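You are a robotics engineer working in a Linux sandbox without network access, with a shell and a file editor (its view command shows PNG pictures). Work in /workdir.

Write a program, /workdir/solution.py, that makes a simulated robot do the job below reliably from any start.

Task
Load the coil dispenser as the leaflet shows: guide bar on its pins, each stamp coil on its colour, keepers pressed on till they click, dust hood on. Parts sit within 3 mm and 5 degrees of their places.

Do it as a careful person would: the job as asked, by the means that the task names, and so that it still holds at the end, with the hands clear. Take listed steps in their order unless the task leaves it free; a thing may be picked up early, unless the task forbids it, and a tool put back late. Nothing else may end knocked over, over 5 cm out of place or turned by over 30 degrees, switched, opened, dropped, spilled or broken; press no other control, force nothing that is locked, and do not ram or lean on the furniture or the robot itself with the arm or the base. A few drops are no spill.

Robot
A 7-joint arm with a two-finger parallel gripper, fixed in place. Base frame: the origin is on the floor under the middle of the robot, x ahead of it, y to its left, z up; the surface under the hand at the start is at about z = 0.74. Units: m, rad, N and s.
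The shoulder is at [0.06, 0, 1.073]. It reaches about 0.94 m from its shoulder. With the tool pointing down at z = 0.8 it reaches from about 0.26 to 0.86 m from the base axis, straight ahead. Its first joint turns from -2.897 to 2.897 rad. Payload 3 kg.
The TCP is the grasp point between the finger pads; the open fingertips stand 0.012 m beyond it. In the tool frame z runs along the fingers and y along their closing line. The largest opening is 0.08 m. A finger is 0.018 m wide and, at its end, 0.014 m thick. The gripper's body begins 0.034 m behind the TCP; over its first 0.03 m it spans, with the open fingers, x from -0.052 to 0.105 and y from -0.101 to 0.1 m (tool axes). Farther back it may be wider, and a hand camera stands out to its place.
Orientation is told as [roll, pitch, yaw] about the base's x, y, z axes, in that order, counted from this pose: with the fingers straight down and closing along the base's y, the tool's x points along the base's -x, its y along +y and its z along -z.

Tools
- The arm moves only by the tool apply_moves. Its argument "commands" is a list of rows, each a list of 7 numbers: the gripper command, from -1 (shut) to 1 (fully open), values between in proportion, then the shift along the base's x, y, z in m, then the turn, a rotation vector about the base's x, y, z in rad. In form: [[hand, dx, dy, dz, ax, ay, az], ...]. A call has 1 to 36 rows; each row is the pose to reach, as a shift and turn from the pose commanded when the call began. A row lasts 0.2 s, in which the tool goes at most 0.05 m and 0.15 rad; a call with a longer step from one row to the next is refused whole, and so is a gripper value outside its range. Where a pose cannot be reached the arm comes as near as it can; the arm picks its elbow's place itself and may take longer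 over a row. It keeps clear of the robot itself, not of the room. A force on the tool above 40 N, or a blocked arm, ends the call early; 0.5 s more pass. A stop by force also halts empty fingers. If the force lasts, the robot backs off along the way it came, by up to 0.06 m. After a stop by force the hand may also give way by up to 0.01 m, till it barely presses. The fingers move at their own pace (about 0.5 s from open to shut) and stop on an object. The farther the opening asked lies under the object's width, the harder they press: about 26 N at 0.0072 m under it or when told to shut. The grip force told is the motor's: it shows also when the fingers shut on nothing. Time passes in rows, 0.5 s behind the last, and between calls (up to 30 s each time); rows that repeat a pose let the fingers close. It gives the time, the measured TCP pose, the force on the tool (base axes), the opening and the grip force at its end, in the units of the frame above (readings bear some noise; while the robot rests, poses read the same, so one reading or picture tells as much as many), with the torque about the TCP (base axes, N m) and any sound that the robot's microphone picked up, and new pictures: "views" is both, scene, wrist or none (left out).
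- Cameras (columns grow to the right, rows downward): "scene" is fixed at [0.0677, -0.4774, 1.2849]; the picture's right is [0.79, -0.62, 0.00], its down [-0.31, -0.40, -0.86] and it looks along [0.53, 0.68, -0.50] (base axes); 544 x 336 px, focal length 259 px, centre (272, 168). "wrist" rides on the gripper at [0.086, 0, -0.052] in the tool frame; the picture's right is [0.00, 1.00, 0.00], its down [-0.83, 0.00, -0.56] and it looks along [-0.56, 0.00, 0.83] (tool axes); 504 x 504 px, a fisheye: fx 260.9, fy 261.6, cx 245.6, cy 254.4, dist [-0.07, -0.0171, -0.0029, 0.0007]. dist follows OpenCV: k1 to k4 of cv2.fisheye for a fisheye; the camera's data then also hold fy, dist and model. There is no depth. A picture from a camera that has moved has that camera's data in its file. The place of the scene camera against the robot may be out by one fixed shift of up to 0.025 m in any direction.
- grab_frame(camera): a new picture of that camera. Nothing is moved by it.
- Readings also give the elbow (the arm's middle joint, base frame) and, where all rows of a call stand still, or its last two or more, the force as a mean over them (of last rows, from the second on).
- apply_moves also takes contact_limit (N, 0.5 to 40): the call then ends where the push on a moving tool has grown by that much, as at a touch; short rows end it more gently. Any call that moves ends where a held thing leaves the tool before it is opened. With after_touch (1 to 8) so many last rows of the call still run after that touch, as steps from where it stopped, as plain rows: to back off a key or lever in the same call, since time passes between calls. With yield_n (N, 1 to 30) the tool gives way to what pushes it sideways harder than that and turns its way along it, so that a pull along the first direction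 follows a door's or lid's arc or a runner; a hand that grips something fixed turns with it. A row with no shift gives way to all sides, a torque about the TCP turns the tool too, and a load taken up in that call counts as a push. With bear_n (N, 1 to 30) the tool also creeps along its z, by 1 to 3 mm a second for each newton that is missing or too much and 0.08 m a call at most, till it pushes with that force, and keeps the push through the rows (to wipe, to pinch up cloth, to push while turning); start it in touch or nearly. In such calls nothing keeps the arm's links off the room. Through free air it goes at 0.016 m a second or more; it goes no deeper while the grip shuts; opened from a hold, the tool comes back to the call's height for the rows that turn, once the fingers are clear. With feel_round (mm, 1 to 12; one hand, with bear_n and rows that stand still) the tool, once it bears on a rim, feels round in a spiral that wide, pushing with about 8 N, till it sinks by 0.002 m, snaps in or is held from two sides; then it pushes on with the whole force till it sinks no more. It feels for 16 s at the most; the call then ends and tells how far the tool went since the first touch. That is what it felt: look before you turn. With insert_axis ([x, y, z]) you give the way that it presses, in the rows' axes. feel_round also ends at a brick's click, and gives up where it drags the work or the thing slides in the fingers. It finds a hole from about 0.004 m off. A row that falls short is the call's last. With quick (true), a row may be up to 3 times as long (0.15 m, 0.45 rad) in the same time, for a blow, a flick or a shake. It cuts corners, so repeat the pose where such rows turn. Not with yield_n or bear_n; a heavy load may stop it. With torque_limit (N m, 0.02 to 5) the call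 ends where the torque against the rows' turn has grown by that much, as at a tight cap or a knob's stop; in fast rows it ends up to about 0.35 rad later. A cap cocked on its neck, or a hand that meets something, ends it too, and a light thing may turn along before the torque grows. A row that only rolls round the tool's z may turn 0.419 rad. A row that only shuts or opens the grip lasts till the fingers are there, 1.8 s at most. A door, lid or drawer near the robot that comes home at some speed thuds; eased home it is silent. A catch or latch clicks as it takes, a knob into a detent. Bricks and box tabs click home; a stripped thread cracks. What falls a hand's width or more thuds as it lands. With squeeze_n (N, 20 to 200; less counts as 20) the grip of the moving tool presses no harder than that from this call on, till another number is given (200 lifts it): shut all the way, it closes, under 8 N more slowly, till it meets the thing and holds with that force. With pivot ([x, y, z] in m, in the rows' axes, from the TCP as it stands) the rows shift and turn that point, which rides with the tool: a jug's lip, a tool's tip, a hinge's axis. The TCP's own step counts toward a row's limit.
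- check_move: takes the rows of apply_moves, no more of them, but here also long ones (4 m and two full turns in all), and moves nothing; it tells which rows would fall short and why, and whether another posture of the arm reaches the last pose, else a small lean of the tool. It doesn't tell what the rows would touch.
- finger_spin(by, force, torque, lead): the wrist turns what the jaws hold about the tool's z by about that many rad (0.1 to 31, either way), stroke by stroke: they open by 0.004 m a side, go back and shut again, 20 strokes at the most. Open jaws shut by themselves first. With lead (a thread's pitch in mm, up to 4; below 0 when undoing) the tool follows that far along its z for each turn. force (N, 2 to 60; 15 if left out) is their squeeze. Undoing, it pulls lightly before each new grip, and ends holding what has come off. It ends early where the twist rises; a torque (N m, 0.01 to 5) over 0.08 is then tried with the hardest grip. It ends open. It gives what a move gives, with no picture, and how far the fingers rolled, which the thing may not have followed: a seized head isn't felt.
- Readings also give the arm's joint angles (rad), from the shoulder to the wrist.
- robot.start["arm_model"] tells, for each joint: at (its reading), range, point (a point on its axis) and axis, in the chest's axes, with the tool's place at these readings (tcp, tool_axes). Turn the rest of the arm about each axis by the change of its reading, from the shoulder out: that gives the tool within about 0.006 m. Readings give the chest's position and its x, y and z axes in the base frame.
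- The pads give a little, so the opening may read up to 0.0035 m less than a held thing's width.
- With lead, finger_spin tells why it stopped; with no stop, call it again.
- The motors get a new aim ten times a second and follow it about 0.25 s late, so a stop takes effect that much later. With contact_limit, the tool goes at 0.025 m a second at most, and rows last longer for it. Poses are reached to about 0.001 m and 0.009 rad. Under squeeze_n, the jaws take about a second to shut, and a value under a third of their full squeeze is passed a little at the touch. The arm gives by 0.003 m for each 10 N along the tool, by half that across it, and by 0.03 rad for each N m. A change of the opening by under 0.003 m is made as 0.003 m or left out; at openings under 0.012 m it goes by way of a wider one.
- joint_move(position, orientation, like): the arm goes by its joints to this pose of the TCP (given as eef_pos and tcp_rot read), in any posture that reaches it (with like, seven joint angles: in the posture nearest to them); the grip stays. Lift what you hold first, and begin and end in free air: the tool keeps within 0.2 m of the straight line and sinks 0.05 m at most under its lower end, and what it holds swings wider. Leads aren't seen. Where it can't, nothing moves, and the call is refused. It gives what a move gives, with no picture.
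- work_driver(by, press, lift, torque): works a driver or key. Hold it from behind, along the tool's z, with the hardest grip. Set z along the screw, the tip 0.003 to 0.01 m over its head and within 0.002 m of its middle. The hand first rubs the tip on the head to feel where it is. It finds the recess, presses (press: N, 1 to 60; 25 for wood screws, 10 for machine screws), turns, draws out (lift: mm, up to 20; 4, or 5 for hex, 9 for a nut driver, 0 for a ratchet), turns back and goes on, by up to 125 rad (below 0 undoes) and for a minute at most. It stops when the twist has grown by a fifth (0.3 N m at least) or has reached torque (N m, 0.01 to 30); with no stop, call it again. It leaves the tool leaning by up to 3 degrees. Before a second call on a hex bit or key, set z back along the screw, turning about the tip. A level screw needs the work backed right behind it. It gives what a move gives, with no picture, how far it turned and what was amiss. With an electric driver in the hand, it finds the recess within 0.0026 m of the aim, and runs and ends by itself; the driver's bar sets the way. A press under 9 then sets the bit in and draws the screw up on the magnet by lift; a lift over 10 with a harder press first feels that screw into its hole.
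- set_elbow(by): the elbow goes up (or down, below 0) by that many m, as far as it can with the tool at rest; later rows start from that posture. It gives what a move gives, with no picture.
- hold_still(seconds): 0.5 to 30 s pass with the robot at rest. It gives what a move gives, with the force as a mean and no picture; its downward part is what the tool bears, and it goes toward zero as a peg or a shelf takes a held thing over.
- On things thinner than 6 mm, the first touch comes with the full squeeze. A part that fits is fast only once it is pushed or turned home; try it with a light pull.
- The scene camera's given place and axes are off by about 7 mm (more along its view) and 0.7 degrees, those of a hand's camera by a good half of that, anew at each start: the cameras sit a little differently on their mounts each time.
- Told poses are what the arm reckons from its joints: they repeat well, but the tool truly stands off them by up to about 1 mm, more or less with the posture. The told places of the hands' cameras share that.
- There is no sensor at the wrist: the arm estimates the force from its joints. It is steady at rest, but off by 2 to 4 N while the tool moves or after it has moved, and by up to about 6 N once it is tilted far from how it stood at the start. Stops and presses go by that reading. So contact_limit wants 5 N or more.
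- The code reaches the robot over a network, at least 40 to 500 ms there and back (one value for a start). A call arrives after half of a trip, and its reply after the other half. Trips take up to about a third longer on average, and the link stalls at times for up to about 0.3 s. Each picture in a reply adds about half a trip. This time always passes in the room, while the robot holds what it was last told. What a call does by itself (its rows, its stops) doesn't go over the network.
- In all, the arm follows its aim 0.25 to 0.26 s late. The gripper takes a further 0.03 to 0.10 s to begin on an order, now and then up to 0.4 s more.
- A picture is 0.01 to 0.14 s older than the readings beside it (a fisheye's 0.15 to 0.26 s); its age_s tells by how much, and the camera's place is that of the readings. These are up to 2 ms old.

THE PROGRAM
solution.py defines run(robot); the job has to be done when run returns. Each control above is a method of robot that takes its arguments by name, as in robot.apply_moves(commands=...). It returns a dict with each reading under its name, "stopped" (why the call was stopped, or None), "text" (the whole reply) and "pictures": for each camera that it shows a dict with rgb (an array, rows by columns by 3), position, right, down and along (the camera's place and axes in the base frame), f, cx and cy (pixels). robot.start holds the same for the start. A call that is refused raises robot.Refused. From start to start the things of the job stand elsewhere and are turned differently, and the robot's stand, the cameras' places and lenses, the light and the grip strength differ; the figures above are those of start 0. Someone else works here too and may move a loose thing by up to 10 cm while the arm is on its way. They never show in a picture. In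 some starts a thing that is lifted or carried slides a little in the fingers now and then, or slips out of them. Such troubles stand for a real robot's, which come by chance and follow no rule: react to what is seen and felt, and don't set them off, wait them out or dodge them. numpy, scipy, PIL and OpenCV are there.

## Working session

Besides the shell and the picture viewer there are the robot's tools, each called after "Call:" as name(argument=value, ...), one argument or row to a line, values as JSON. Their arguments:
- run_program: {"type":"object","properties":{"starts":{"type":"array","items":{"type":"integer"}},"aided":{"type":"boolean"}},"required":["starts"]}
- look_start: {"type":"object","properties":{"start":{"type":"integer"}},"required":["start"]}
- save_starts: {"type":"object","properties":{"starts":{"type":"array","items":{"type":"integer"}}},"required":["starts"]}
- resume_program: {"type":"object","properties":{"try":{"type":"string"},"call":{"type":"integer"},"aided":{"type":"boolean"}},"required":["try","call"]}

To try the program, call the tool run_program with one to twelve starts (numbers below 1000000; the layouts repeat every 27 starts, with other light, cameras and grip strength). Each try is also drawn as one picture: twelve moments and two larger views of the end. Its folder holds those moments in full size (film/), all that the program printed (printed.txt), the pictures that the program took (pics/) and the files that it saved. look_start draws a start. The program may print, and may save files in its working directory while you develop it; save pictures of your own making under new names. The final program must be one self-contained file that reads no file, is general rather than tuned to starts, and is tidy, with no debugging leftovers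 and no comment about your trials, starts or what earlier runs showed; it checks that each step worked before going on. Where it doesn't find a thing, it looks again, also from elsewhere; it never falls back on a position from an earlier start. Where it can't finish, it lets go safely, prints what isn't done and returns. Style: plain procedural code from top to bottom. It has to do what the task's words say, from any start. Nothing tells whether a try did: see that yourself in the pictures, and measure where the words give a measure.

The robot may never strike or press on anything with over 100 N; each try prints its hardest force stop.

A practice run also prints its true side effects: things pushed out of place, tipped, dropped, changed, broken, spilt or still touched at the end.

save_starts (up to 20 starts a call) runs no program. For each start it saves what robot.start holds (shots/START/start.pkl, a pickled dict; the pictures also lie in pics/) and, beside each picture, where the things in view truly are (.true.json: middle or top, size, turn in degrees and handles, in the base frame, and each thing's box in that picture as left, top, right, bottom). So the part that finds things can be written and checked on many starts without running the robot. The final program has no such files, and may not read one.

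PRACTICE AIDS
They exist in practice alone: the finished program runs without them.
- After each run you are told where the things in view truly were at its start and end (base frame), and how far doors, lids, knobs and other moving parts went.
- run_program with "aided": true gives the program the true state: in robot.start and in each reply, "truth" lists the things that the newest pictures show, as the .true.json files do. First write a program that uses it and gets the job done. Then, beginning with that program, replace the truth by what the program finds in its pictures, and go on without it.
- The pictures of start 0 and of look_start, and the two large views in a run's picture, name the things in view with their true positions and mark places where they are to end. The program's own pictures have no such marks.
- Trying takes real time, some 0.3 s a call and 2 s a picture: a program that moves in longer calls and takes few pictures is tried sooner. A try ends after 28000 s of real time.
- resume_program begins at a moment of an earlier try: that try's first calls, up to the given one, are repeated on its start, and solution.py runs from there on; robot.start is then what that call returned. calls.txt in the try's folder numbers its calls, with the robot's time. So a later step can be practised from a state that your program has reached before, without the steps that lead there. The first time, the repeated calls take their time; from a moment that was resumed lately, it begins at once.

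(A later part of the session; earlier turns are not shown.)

View /workdir/v/w0.png

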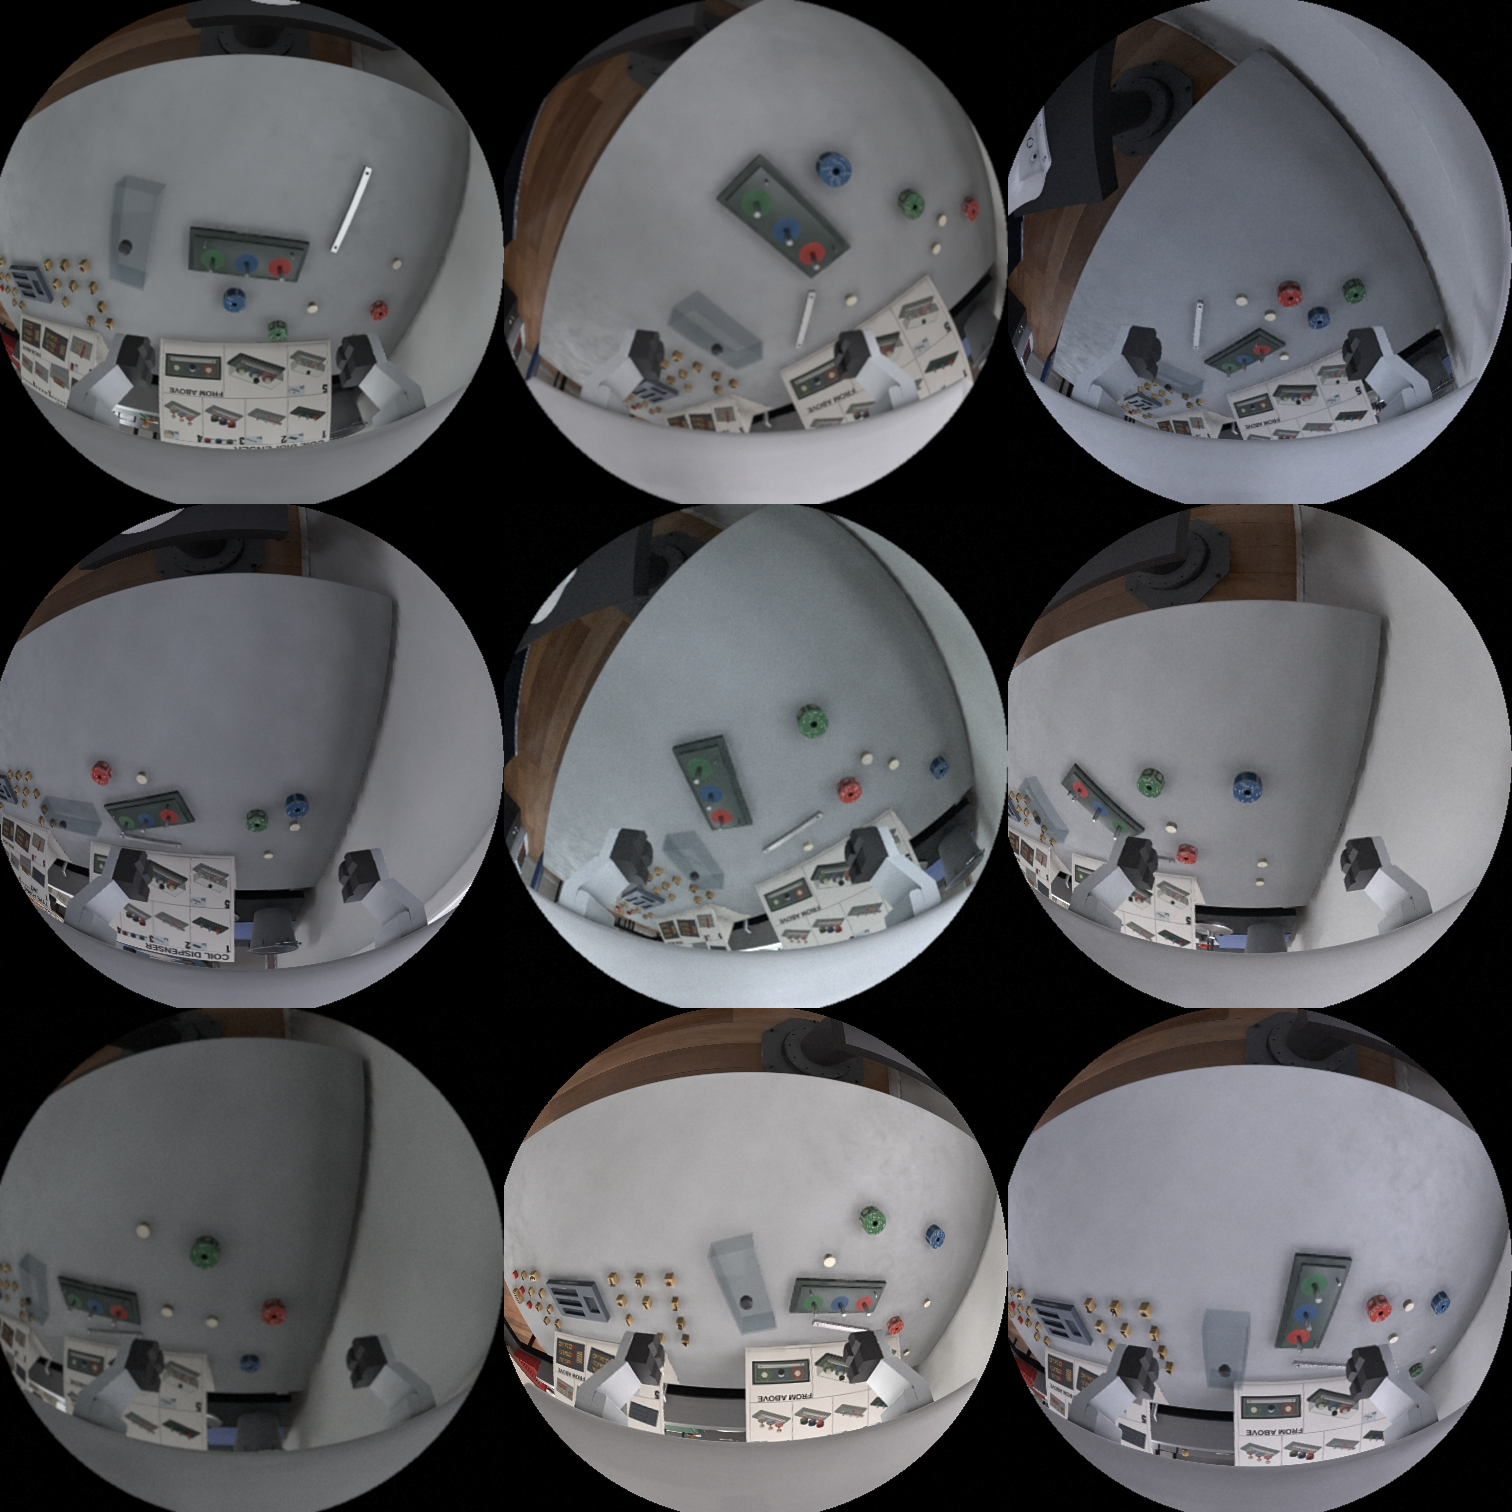

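View /workdir/v/s0.png

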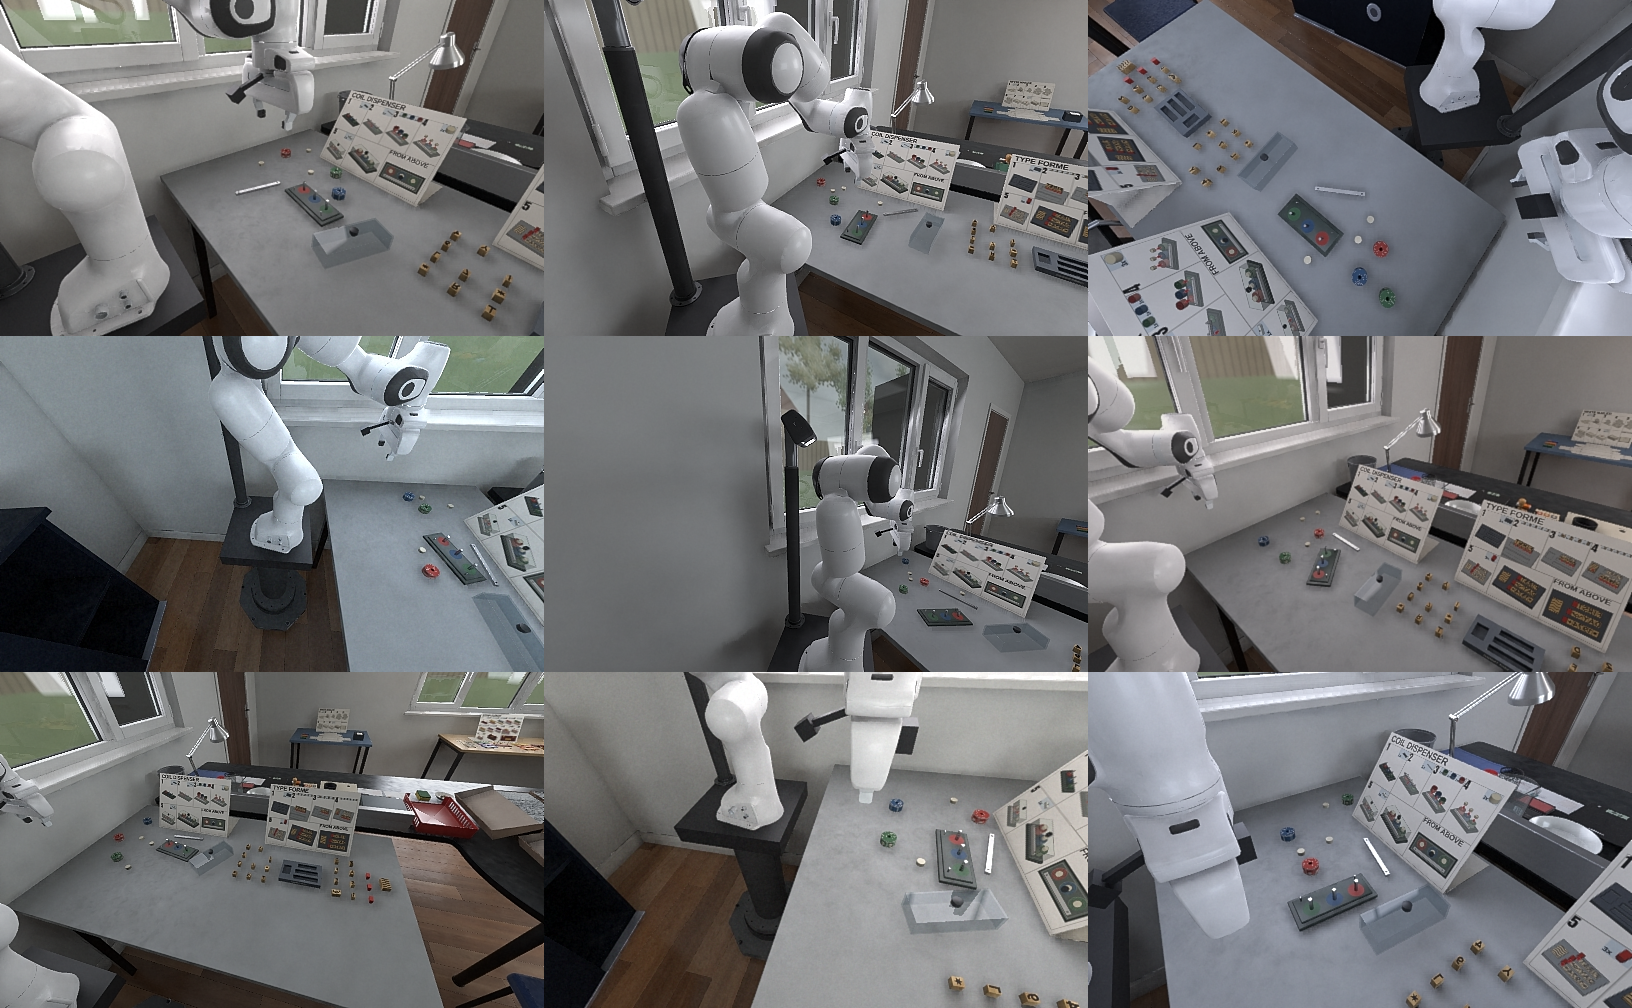

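View /workdir/v/w1.png

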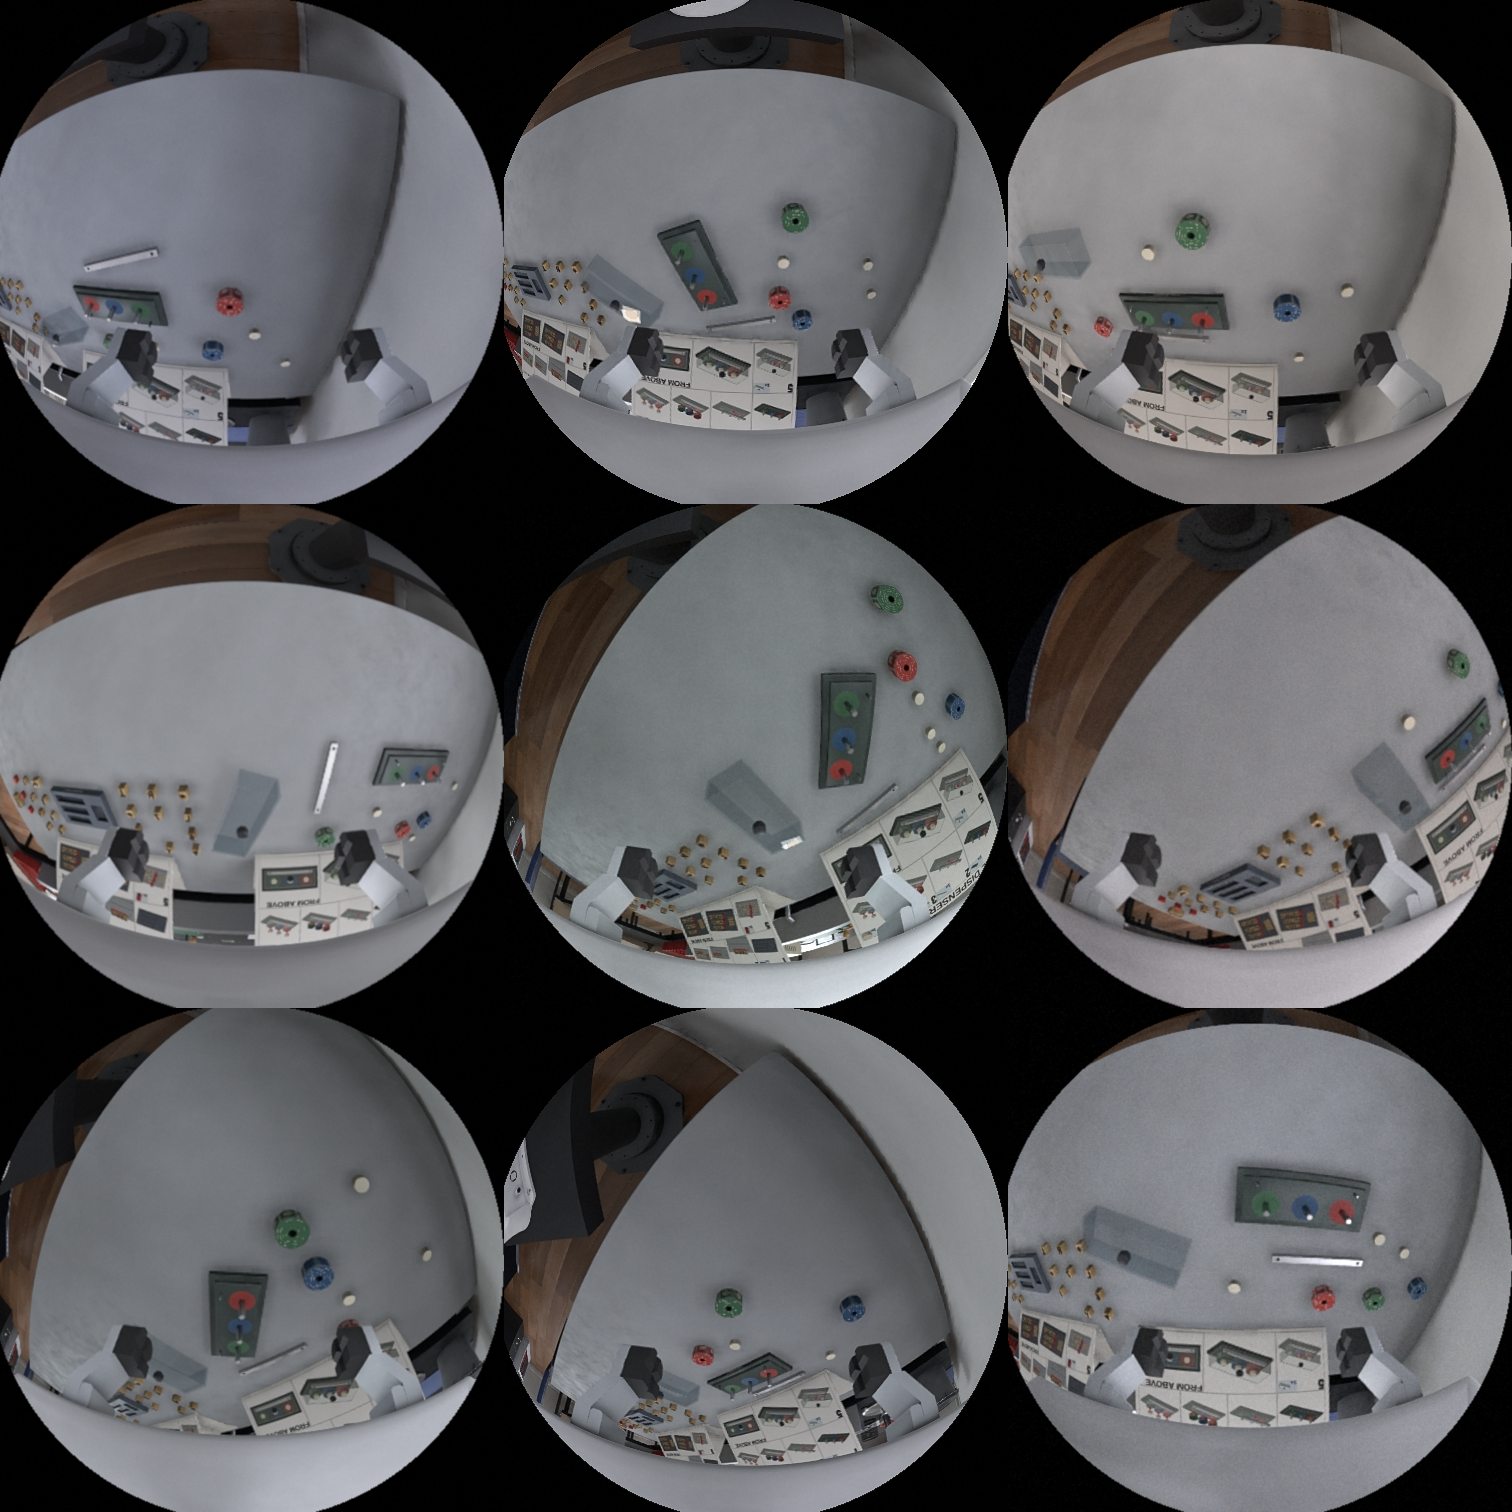

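View /workdir/v/w2.png

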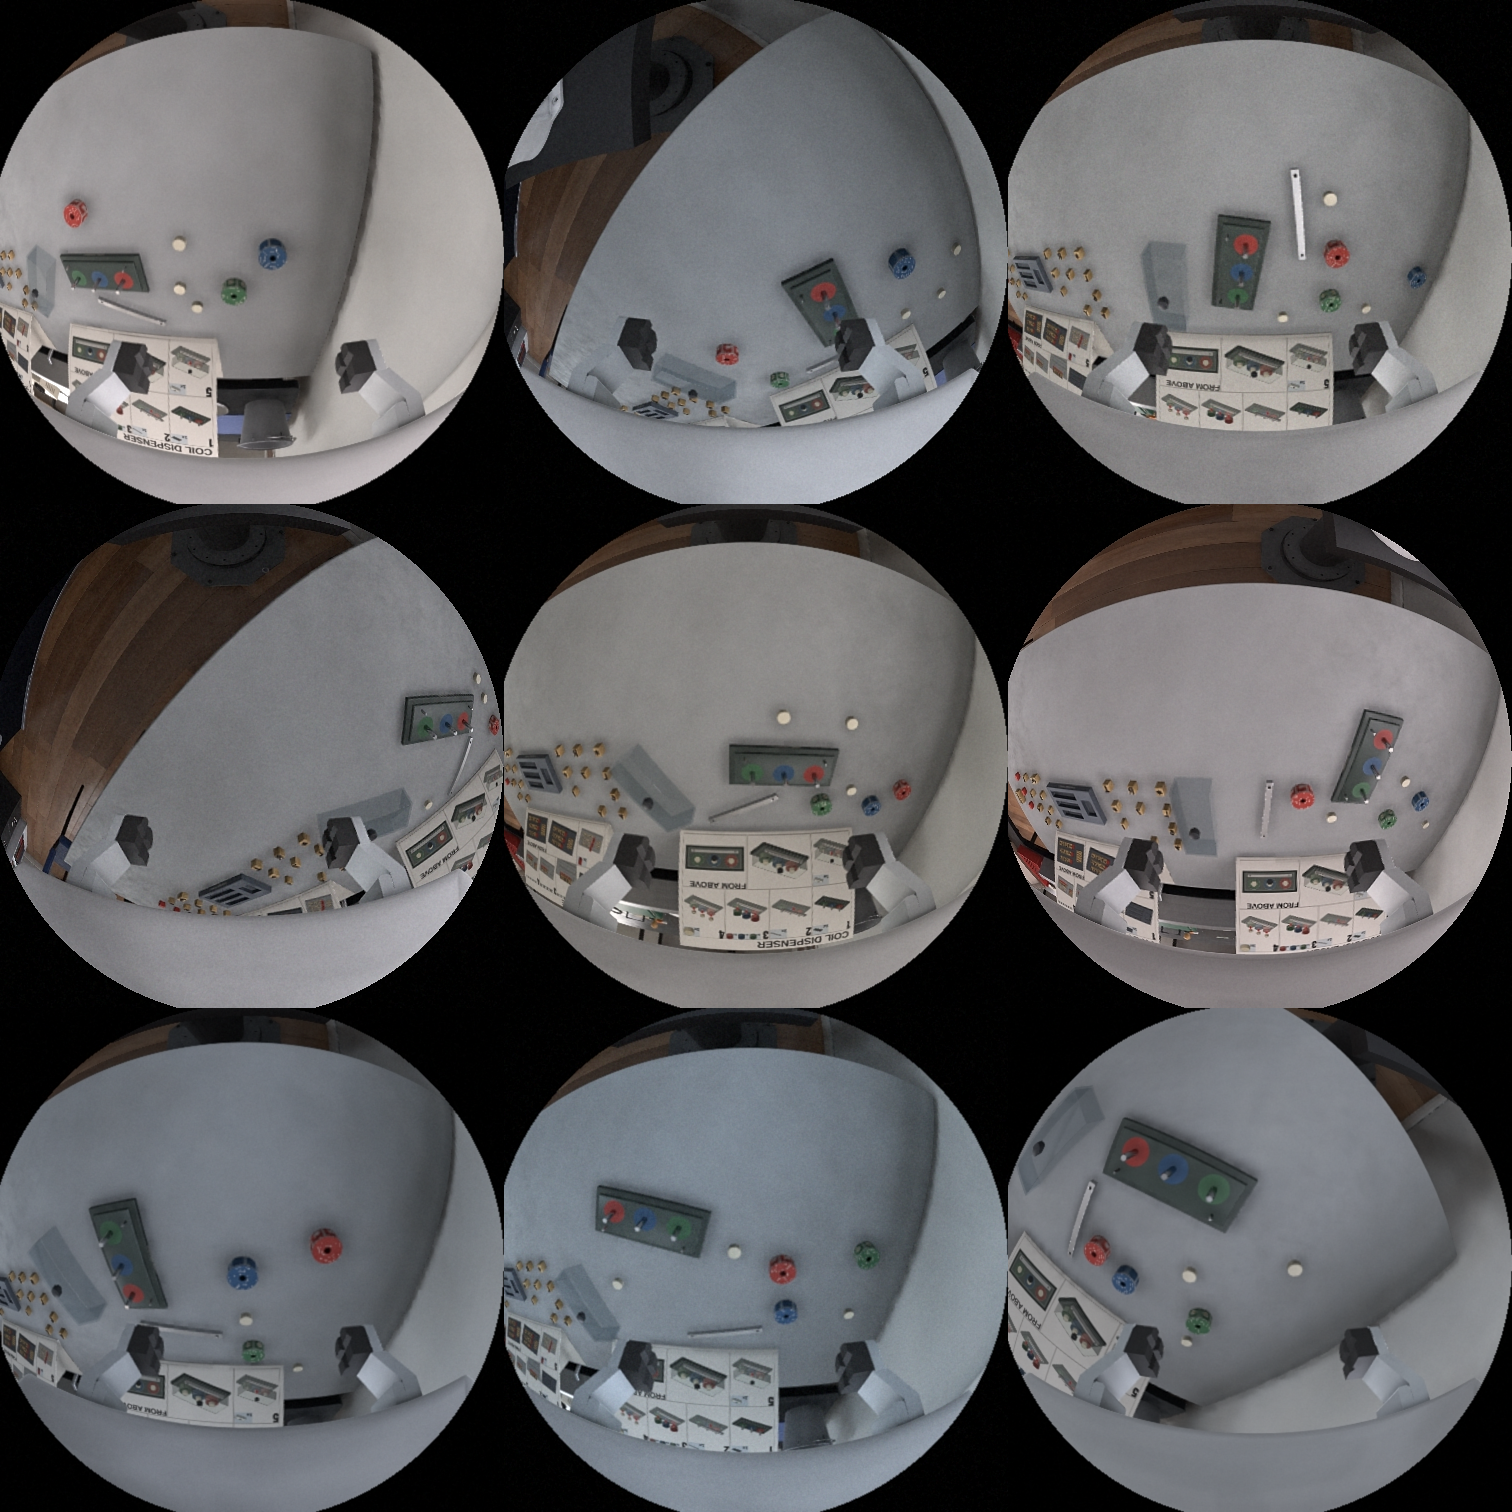

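```bash
cd /workdir; cat > solution.py <<'EOF'
import numpy as np
from scipy.spatial.transform import Rotation as Rot
R0 = np.diag([-1., 1., -1.])
S = {}
def rot(r): return Rot.from_euler('xyz', r).as_matrix()
def goto(robot, p, R, grip=1.0, views='wrist'):
    r = S['r']
    p0 = np.array(r['eef_pos']); Rc = rot(r['tcp_rot'])
    dp = np.array(p) - p0; rv = Rot.from_matrix(R @ Rc.T).as_rotvec()
    n = int(max(1, np.ceil(np.linalg.norm(dp) / 0.04), np.ceil(np.linalg.norm(rv) / 0.13)))
    rows = [[grip, *(dp * k / n), *(rv * k / n)] for k in range(1, n + 1)]
    rows += [rows[-1]] * 2
    r = robot.apply_moves(commands=[[float(v) for v in x] for x in rows], views=views)
    S['r'] = r
    print(np.round(p, 4), r['eef_pos'], r['tcp_rot'], r['stopped'], r['contact_force'])
    return r
def run(robot):
    S['r'] = robot.start
    print(robot.start.keys())
    print(robot.start['truth'])
    r = goto(robot, [0.68, 0.0, 0.98], rot([0, -0.6, 0]))
    print(r['text']); print(r.keys())
    goto(robot, [0.78, 0.08, 0.97], rot([0, -0.6, 0]))
    goto(robot, [0.78, -0.08, 0.97], rot([0, -0.6, 0]))
    goto(robot, [0.76, 0.08, 0.88], rot([0, -0.6, 0]))
    goto(robot, [0.76, -0.08, 0.88], rot([0, -0.6, 0]))
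    goto(robot, [0.62, -0.037, 0.88], rot([0, 0, 0]))
    goto(robot, [0.63, -0.037, 0.83], rot([0, 0, 0]))
    goto(robot, [0.58, -0.037, 0.83], rot([0, 0, 0]))
    goto(robot, [0.58, 0.02, 0.83], rot([0, 0, 0]))
    goto(robot, [0.58, -0.09, 0.83], rot([0, 0, 0]))
    goto(robot, [0.58, -0.229, 0.86], rot([0, 0, 0]))
    goto(robot, [0.55, -0.229, 0.84], rot([0, 0, 1.2]))
    goto(robot, [0.58, -0.1, 0.88], rot([0, 0, 0]))
    goto(robot, [0.70, -0.061, 0.80], rot([0, 0, 0]))
    goto(robot, [0.70, 0.0, 0.86], rot([0, 0, 0]))
    goto(robot, [0.712, 0.1, 0.78], rot([0, 0, 0]))
    goto(robot, [0.6, 0.135, 0.85], rot([0, 0, 0]))
    goto(robot, [0.51, 0.135, 0.79], rot([0, 0, 0]))
    goto(robot, [0.51, 0.135, 0.79], rot([0, 0, 1.3]))
    goto(robot, [0.51, 0.135, 0.9], rot([0, 0, 0]), grip=-1)
    r = robot.check_move(commands=[[-1,0.3,0,-0.15,0,0,0],[-1,0.35,0,-0.15,0,0,0],[-1,0.38,0,-0.15,0,0,0],[-1,0.42,0,-0.15,0,0,0]])
    print(r)
EOF
```

```text
(no output)
```

Call:
run_program(
  starts=[0],
  aided=true,
)

```text
start 0: the program ran to its end; ended at 40 s after 21 calls; force stops 0; side effects: none; picture: runs/004_start0/film.png
truly, at the start (base frame, m): coil dispenser base middle [0.581, -0.037, 0.766], turned -98.0 degrees; guide bar middle [0.491, 0.135, 0.745], turned -14.0 degrees; dust hood middle [0.528, -0.229, 0.774], turned 161.0 degrees; red stamp coil middle [0.73, 0.271, 0.752], turned 146.0 degrees; blue stamp coil middle [0.681, -0.061, 0.752], turned 15.0 degrees; green stamp coil middle [0.777, 0.032, 0.752], turned -135.0 degrees; coil keeper middle [0.6, 0.27, 0.746], turned -58.0 degrees; coil keeper middle [0.712, 0.1, 0.746], turned 112.0 degrees
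truly, at the end (base frame, m): coil dispenser base middle [0.481, -0.035, 0.766], turned -100.0 degrees; guide bar middle [0.491, 0.135, 0.745], turned -14.0 degrees; dust hood middle [0.528, -0.229, 0.774], turned 161.0 degrees; red stamp coil middle [0.73, 0.271, 0.752], turned 146.0 degrees; blue stamp coil middle [0.681, -0.061, 0.752], turned 15.0 degrees; green stamp coil middle [0.777, 0.032, 0.752], turned -135.0 degrees; coil keeper middle [0.6, 0.27, 0.746], turned -58.0 degrees; coil keeper middle [0.838, 0.238, 0.746], turned 116.0 degrees
-0.2, 0.6]
[ 0.58 -0.09  0.83] [0.5803, -0.0904, 0.8298] [-0.006, 0.0, 0.004] None [0.0, 1.4, 0.0]
[ 0.58  -0.229  0.86 ] [0.5796, -0.2294, 0.86] [0.002, 0.005, -0.002] None [-0.7, 0.3, 0.1]
[ 0.55  -0.229  0.84 ] [0.5505, -0.2287, 0.8401] [0.005, -0.001, 1.199] None [0.2, 0.3, 0.4]
[ 0.58 -0.1   0.88] [0.5799, -0.0999, 0.8803] [-0.002, -0.003, 0.003] None [0.2, -0.4, 0.1]
[ 0.7   -0.061  0.8  ] [0.6997, -0.0609, 0.7994] [-0.002, -0.003, 0.003] None [-1.4, -0.4, 0.6]
[0.7  0.   0.86] [0.7002, 0.0, 0.8604] [0.004, 0.002, -0.007] None [-0.1, 0.0, 0.7]
[0.712 0.1   0.78 ] [0.712, 0.0997, 0.7797] [-0.003, 0.005, 0.0] None [-0.3, 0.4, 1.4]
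[0.6   0.135 0.85 ] [0.5995, 0.1354, 0.85] [-0.002, -0.003, 0.002] None [-0.2, 0.5, 0.7]
[0.51  0.135 0.79 ] [0.5102, 0.135, 0.7909] [-0.002, -0.003, 0.002] None [0.2, -0.4, 1.4]
[0.51  0.135 0.79 ] [0.5099, 0.1349, 0.7893] [0.005, 0.005, 1.297] None [-1.7, -0.5, 0.6]
[0.51  0.135 0.9  ] [0.51, 0.1346, 0.8999] [-0.007, -0.002, 0.003] None [-0.9, 0.1, -0.6]
{'stopped': None, 'text': 'would fall short: row 2, 3, 4 (row 2: the arm is stretched; short by 0.014 m and 0.0 rad; no clear posture reaches the last pose from here)', 'would fall short': 'row 2, 3, 4 (row 2: the arm is stretched; short by 0.014 m and 0.0 rad; no clear posture reaches the last pose from here)', 'truth': [{'name': 'coil dispenser base', 'centre': [0.481, -0.035, 0.766], 'size': [0.202, 0.086, 0.052], 'yaw': -100.0, 'tilt': 0, 'foot_top_z': [0.74, 0.792]}, {'name': 'guide bar', 'centre': [0.491, 0.135, 0.745], 'size': [0.164, 0.012, 0.01], 'yaw': -14.0, 'tilt': 0, 'foot_top_z': [0.74, 0.75]}, {'name': 'dust hood', 'centre': [0.528, -0.229, 0.774], 'size': [0.19, 0.074, 0.068], 'yaw': 161.0, 'tilt': 0, 'foot_top_z': [0.74, 0.808]}, {'name': 'red stamp coil', 'centre': [0.73, 0.271, 0.752], 'size': [0.044, 0.044, 0.025], 'yaw': 146.0, 'tilt': 0, 'foot_top_z': [0.74, 0.765]}, {'name': 'blue stamp coil', 'centre': [0.681, -0.061, 0.752], 'size': [0.044, 0.044, 0.025], 'yaw': 15.0, 'tilt': 0, 'foot_top_z': [0.74, 0.765]}, {'name': 'green stamp coil', 'centre': [0.777, 0.032, 0.752], 'size': [0.044, 0.044, 0.025], 'yaw': -135.0, 'tilt': 0, 'foot_top_z': [0.74, 0.765]}, {'name': 'coil keeper', 'centre': [0.6, 0.27, 0.746], 'size': [0.022, 0.022, 0.012], 'yaw': -58.0, 'tilt': 0, 'foot_top_z': [0.74, 0.752]}, {'name': 'coil keeper', 'centre': [0.838, 0.238, 0.746], 'size': [0.022, 0.022, 0.012], 'yaw': 116.0, 'tilt':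 0, 'foot_top_z': [0.74, 0.752]}], 'pictures': {}}
```

```bash
cd /workdir; cat runs/004_start0/printed.txt | cut -c1-600 | head -40; ls runs/004_start0 runs/004_start0/pics; cat runs/004_start0/calls.txt | cut -c1-200 | head
```

```text
dict_keys(['stopped', 'text', 'clock', 'eef_pos', 'tcp_rot', 'contact_force', 'torque', 'width', 'gripper_force', 'joint angles', 'elbow', 'chest position', 'chest axes', 'truth', 'pictures', 'arm_model'])
[{'name': 'coil dispenser base', 'centre': [0.581, -0.037, 0.766], 'size': [0.202, 0.086, 0.052], 'yaw': -98.0, 'tilt': 0, 'foot_top_z': [0.74, 0.792]}, {'name': 'guide bar', 'centre': [0.491, 0.135, 0.745], 'size': [0.164, 0.012, 0.01], 'yaw': -14.0, 'tilt': 0, 'foot_top_z': [0.74, 0.75]}, {'name': 'dust hood', 'centre': [0.528, -0.229, 0.774], 'size': [0.19, 0.074, 0.068], 'yaw': 161.0, 'tilt': 0, 'foot_top_z': [0.74, 0.808]}, {'name': 'red stamp coil', 'centre': [0.73, 0.271, 0.752], 'size': [0.044, 0.044, 0.025], 'yaw': 146.0, 'tilt': 0, 'foot_top_z': [0.74, 0.765]}, {'name': 'blue stamp c
[0.68 0.   0.98] [0.6798, 0.0005, 0.9799] [0.002, -0.604, 0.005] None [-0.2, -1.2, 0.1]
clock: 2.6
eef_pos: [0.6798, 0.0005, 0.9799]
tcp_rot: [0.002, -0.604, 0.005]
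contact_force: [-0.2, -1.2, 0.1]
mean force: [0.16, -0.96, 0.51]
torque: [0.25, -0.03, -0.08]
width: 0.08
gripper_force: 0.0
joint angles: [-0.023, 0.194, 0.023, 2.337, -0.002, 0.009, -0.005]
elbow: [0.2019, -0.0011, 1.3671]
joints allow a turn about the tool's z of: [2.967, -4.538]
chest position: [-0.0, -0.0, 1.0728]
chest axes: [[1.0, 0.0, 0.0], [0.0, 1.0, 0.0], [0.0, 0.0, 1.0]]
dict_keys(['stopped', 'text', 'clock', 'eef_pos', 'tcp_rot', 'contact_force', 'mean force', 'torque', 'width', 'gripper_force', 'joint angles', 'elbow', "joints allow a turn about the tool's z of", 'chest position', 'chest axes', 'truth', 'pictures'])
[0.78 0.08 0.97] [0.7796, 0.0795, 0.9696] [-0.002, -0.599, -0.005] None [-0.1, -0.7, 0.1]
[ 0.78 -0.08  0.97] [0.7803, -0.0804, 0.9701] [0.0, -0.599, 0.0] None [0.0, -0.4, -0.7]
[0.76 0.08 0.88] [0.7603, 0.0804, 0.8806] [-0.002, -0.599, 0.0] None [-0.7, 0.4, -0.2]
[ 0.76 -0.08  0.88] [0.7597, -0.0803, 0.8801] [-0.002, -0.599, 0.002] None [0.1, -0.4, -0.9]
[ 0.62  -0.037  0.88 ] [0.6206, -0.0376, 0.8799] [0.002, -0.002, 0.0] None [1.6, 0.7, 0.8]
[ 0.63  -0.037  0.83 ] [0.6297, -0.0362, 0.8303] [0.002, -0.002, 0.002] None [-0.8, -0.4, 0.9]
[ 0.58  -0.037  0.83 ] [0.5798, -0.0375, 0.8298] [0.0, 0.007, -0.009] None [0.2, 0.2, 1.3]
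[0.58 0.02 0.83] [0.58, 0.0209, 0.8299] [0.002, -0.005, 0.002] None [-1.3, -0.2, 0.6]
[ 0.58 -0.09  0.83] [0.5803, -0.0904, 0.8298] [-0.006, 0.0, 0.004] None [0.0, 1.4, 0.0]
[ 0.58  -0.229  0.86 ] [0.5796, -0.2294, 0.86] [0.002, 0.005, -0.002] None [-0.7, 0.3, 0.1]
[ 0.55  -0.229  0.84 ] [0.5505, -0.2287, 0.8401] [0.005, -0.001, 1.199] None [0.2, 0.3, 0.4]
[ 0.58 -0.1   0.88] [0.5799, -0.0999, 0.8803] [-0.002, -0.003, 0.003] None [0.2, -0.4, 0.1]
[ 0.7   -0.061  0.8  ] [0.6997, -0.0609, 0.7994] [-0.002, -0.003, 0.003] None [-1.4, -0.4, 0.6]
[0.7  0.   0.86] [0.7002, 0.0, 0.8604] [0.004, 0.002, -0.007] None [-0.1, 0.0, 0.7]
[0.712 0.1   0.78 ] [0.712, 0.0997, 0.7797] [-0.003, 0.005, 0.0] None [-0.3, 0.4, 1.4]
[0.6   0.135 0.85 ] [0.5995, 0.1354, 0.85] [-0.002, -0.003, 0.002] None [-0.2, 0.5, 0.7]
[0.51  0.135 0.79 ] [0.5102, 0.135, 0.7909] [-0.002, -0.003, 0.002] None [0.2, -0.4, 1.4]
[0.51  0.135 0.79 ] [0.5099, 0.1349, 0.7893] [0.005, 0.005, 1.297] None [-1.7, -0.5, 0.6]
[0.51  0.135 0.9  ] [0.51, 0.1346, 0.8999] [-0.007, -0.002, 0.003] None [-0.9, 0.1, -0.6]
{'stopped': None, 'text': 'would fall short: row 2, 3, 4 (row 2: the arm is stretched; short by 0.014 m and 0.0 rad; no clear posture reaches the last pose from here)', 'would fall short': 'row 2, 3, 4 (row 2: the arm is stretched; short by 0.014 m and 0.0 rad; no clear posture reaches the last pose from here)', 'truth': [{'name': 'coil dispenser base', 'centre': [0.481, -0.035, 0.766], 'size': [0.202, 0.086, 0.052], 'yaw': -100.0, 'tilt': 0, 'foot_top_z': [0.74, 0.792]}, {'name': 'guide bar', 'centre': [0.491, 0.135, 0.745], 'size': [0.164, 0.012, 0.01], 'yaw': -14.0, 'tilt': 0, 'foot_top_z':
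runs/004_start0:
calls.txt
film
film.png
pics
printed.txt
solution.py

runs/004_start0/pics:
000_scene.json
000_scene.png
000_wrist.json
000_wrist.png
001_wrist.json
001_wrist.png
002_wrist.json
002_wrist.png
003_wrist.json
003_wrist.png
005_wrist.json
005_wrist.png
006_wrist.json
006_wrist.png
007_wrist.json
007_wrist.png
009_wrist.json
009_wrist.png
010_wrist.json
010_wrist.png
011_wrist.json
011_wrist.png
012_wrist.json
012_wrist.png
014_wrist.json
014_wrist.png
015_wrist.json
015_wrist.png
016_wrist.json
016_wrist.png
018_wrist.json
018_wrist.png
019_wrist.json
019_wrist.png
020_wrist.json
020_wrist.png
022_wrist.json
022_wrist.png
023_wrist.json
023_wrist.png
024_wrist.json
024_wrist.png
026_wrist.json
026_wrist.png
1 2.6 s apply_moves
2 4.4 s apply_moves
3 6.2 s apply_moves
4 8.1 s apply_moves
5 10.1 s apply_moves
6 12.1 s apply_moves
7 13.5 s apply_moves
8 14.8 s apply_moves
9 16.2 s apply_moves
10 17.8 s apply_moves
```

View /workdir/runs/004_start0/film.png

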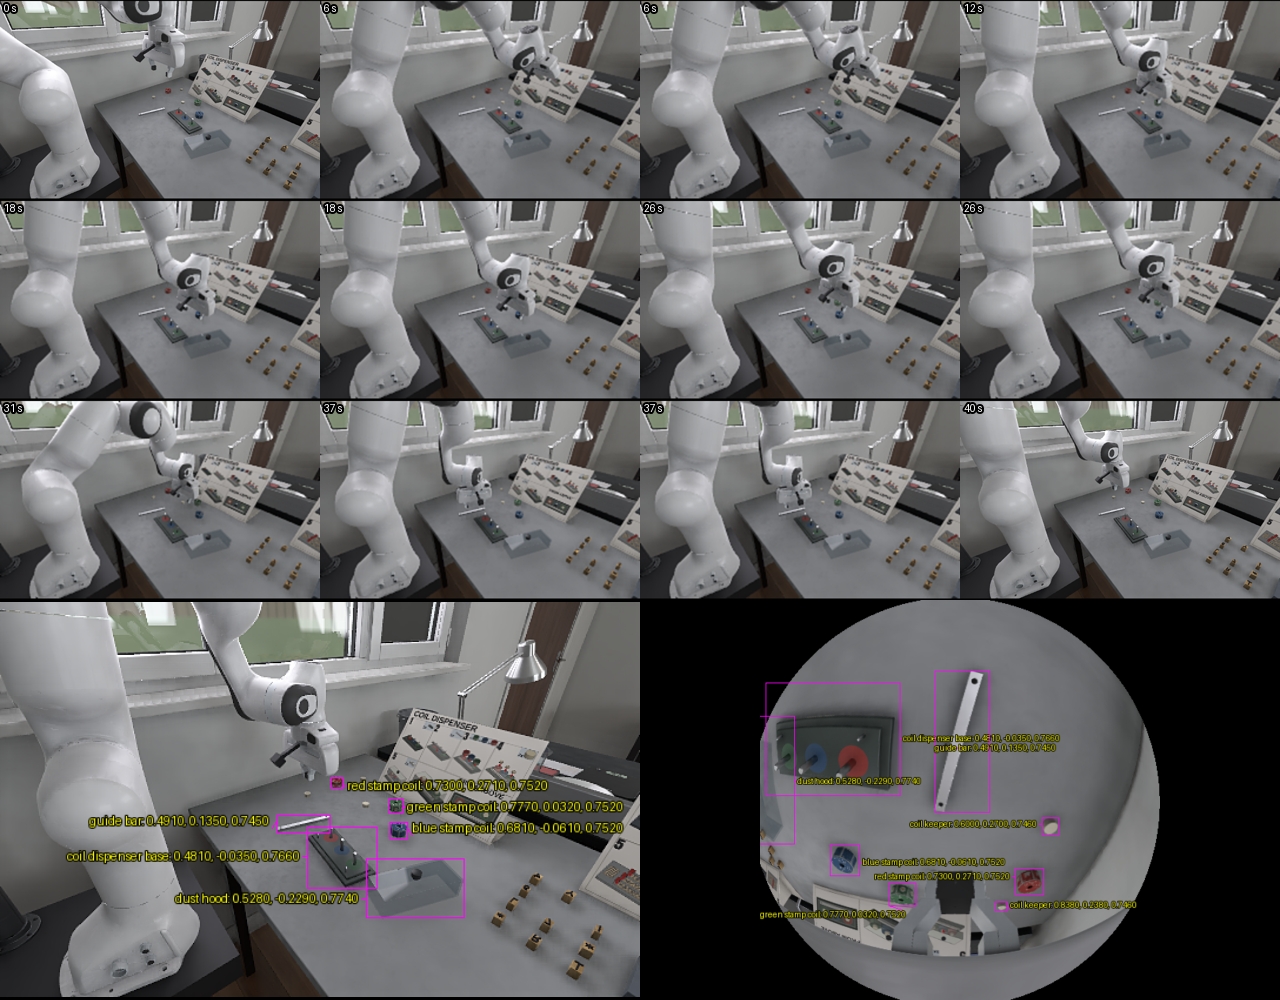

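```bash
cd /workdir; cat > lib_dev.py <<'EOF'
import numpy as np, cv2, json, glob, pickle
def load(path):
    c=json.load(open(path.replace('.png','.json')))
    for k in ('position','right','down','along','dist'):
        if k in c: c[k]=np.array(c[k],float)
    c['rgb']=cv2.imread(path)[...,::-1].copy()
    return c
def project(c,P):
    P=np.asarray(P,float); d=P-c['position']
    x=d@c['right']; y=d@c['down']; z=d@c['along']
    if 'dist' in c:
        r=np.hypot(x,y)+1e-12; t=np.arctan2(r,z); k=c['dist']; t2=t*t
        td=t*(1+t2*(k[0]+t2*(k[1]+t2*(k[2]+t2*k[3]))))
        return np.stack([c['cx']+c['f']*td*x/r, c['cy']+c['fy']*td*y/r],-1)
    return np.stack([c['cx']+c['f']*x/z,c['cy']+c['f']*y/z],-1)
def ortho(c,ctr,z,half,res):
    n=int(2*half/res); a=(np.arange(n)-n/2+.5)*res
    X,Y=np.meshgrid(a,a,indexing='ij')
    P=np.stack([ctr[0]-X,ctr[1]-Y,np.full_like(X,z)],-1)
    uv=project(c,P).astype(np.float32)
    return cv2.remap(c['rgb'],uv[...,0],uv[...,1],cv2.INTER_CUBIC)
def save(name,im): cv2.imwrite(name,im[...,::-1])
def grid(ims,n):
    ims=list(ims)
    while len(ims)%n: ims.append(np.zeros_like(ims[0]))
    return np.vstack([np.hstack(ims[i:i+n]) for i in range(0,len(ims),n)])
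EOF
python3 -c "
from lib_dev import *
fs=sorted(glob.glob('runs/004_start0/pics/*_wrist.png'))
ims=[cv2.resize(load(f)['rgb'][::-1,::-1],None,fx=1.6,fy=1.6,interpolation=cv2.INTER_CUBIC) for f in fs[1:]]
save('v/a.png',grid(ims[1:5],2))
save('v/b.png',grid(ims[5:9],2))
save('v/c.png',grid(ims[9:13],2))
save('v/d.png',grid([ims[i] for i in (13,15,17,18)],2))
"
```

```text
(no output)
```

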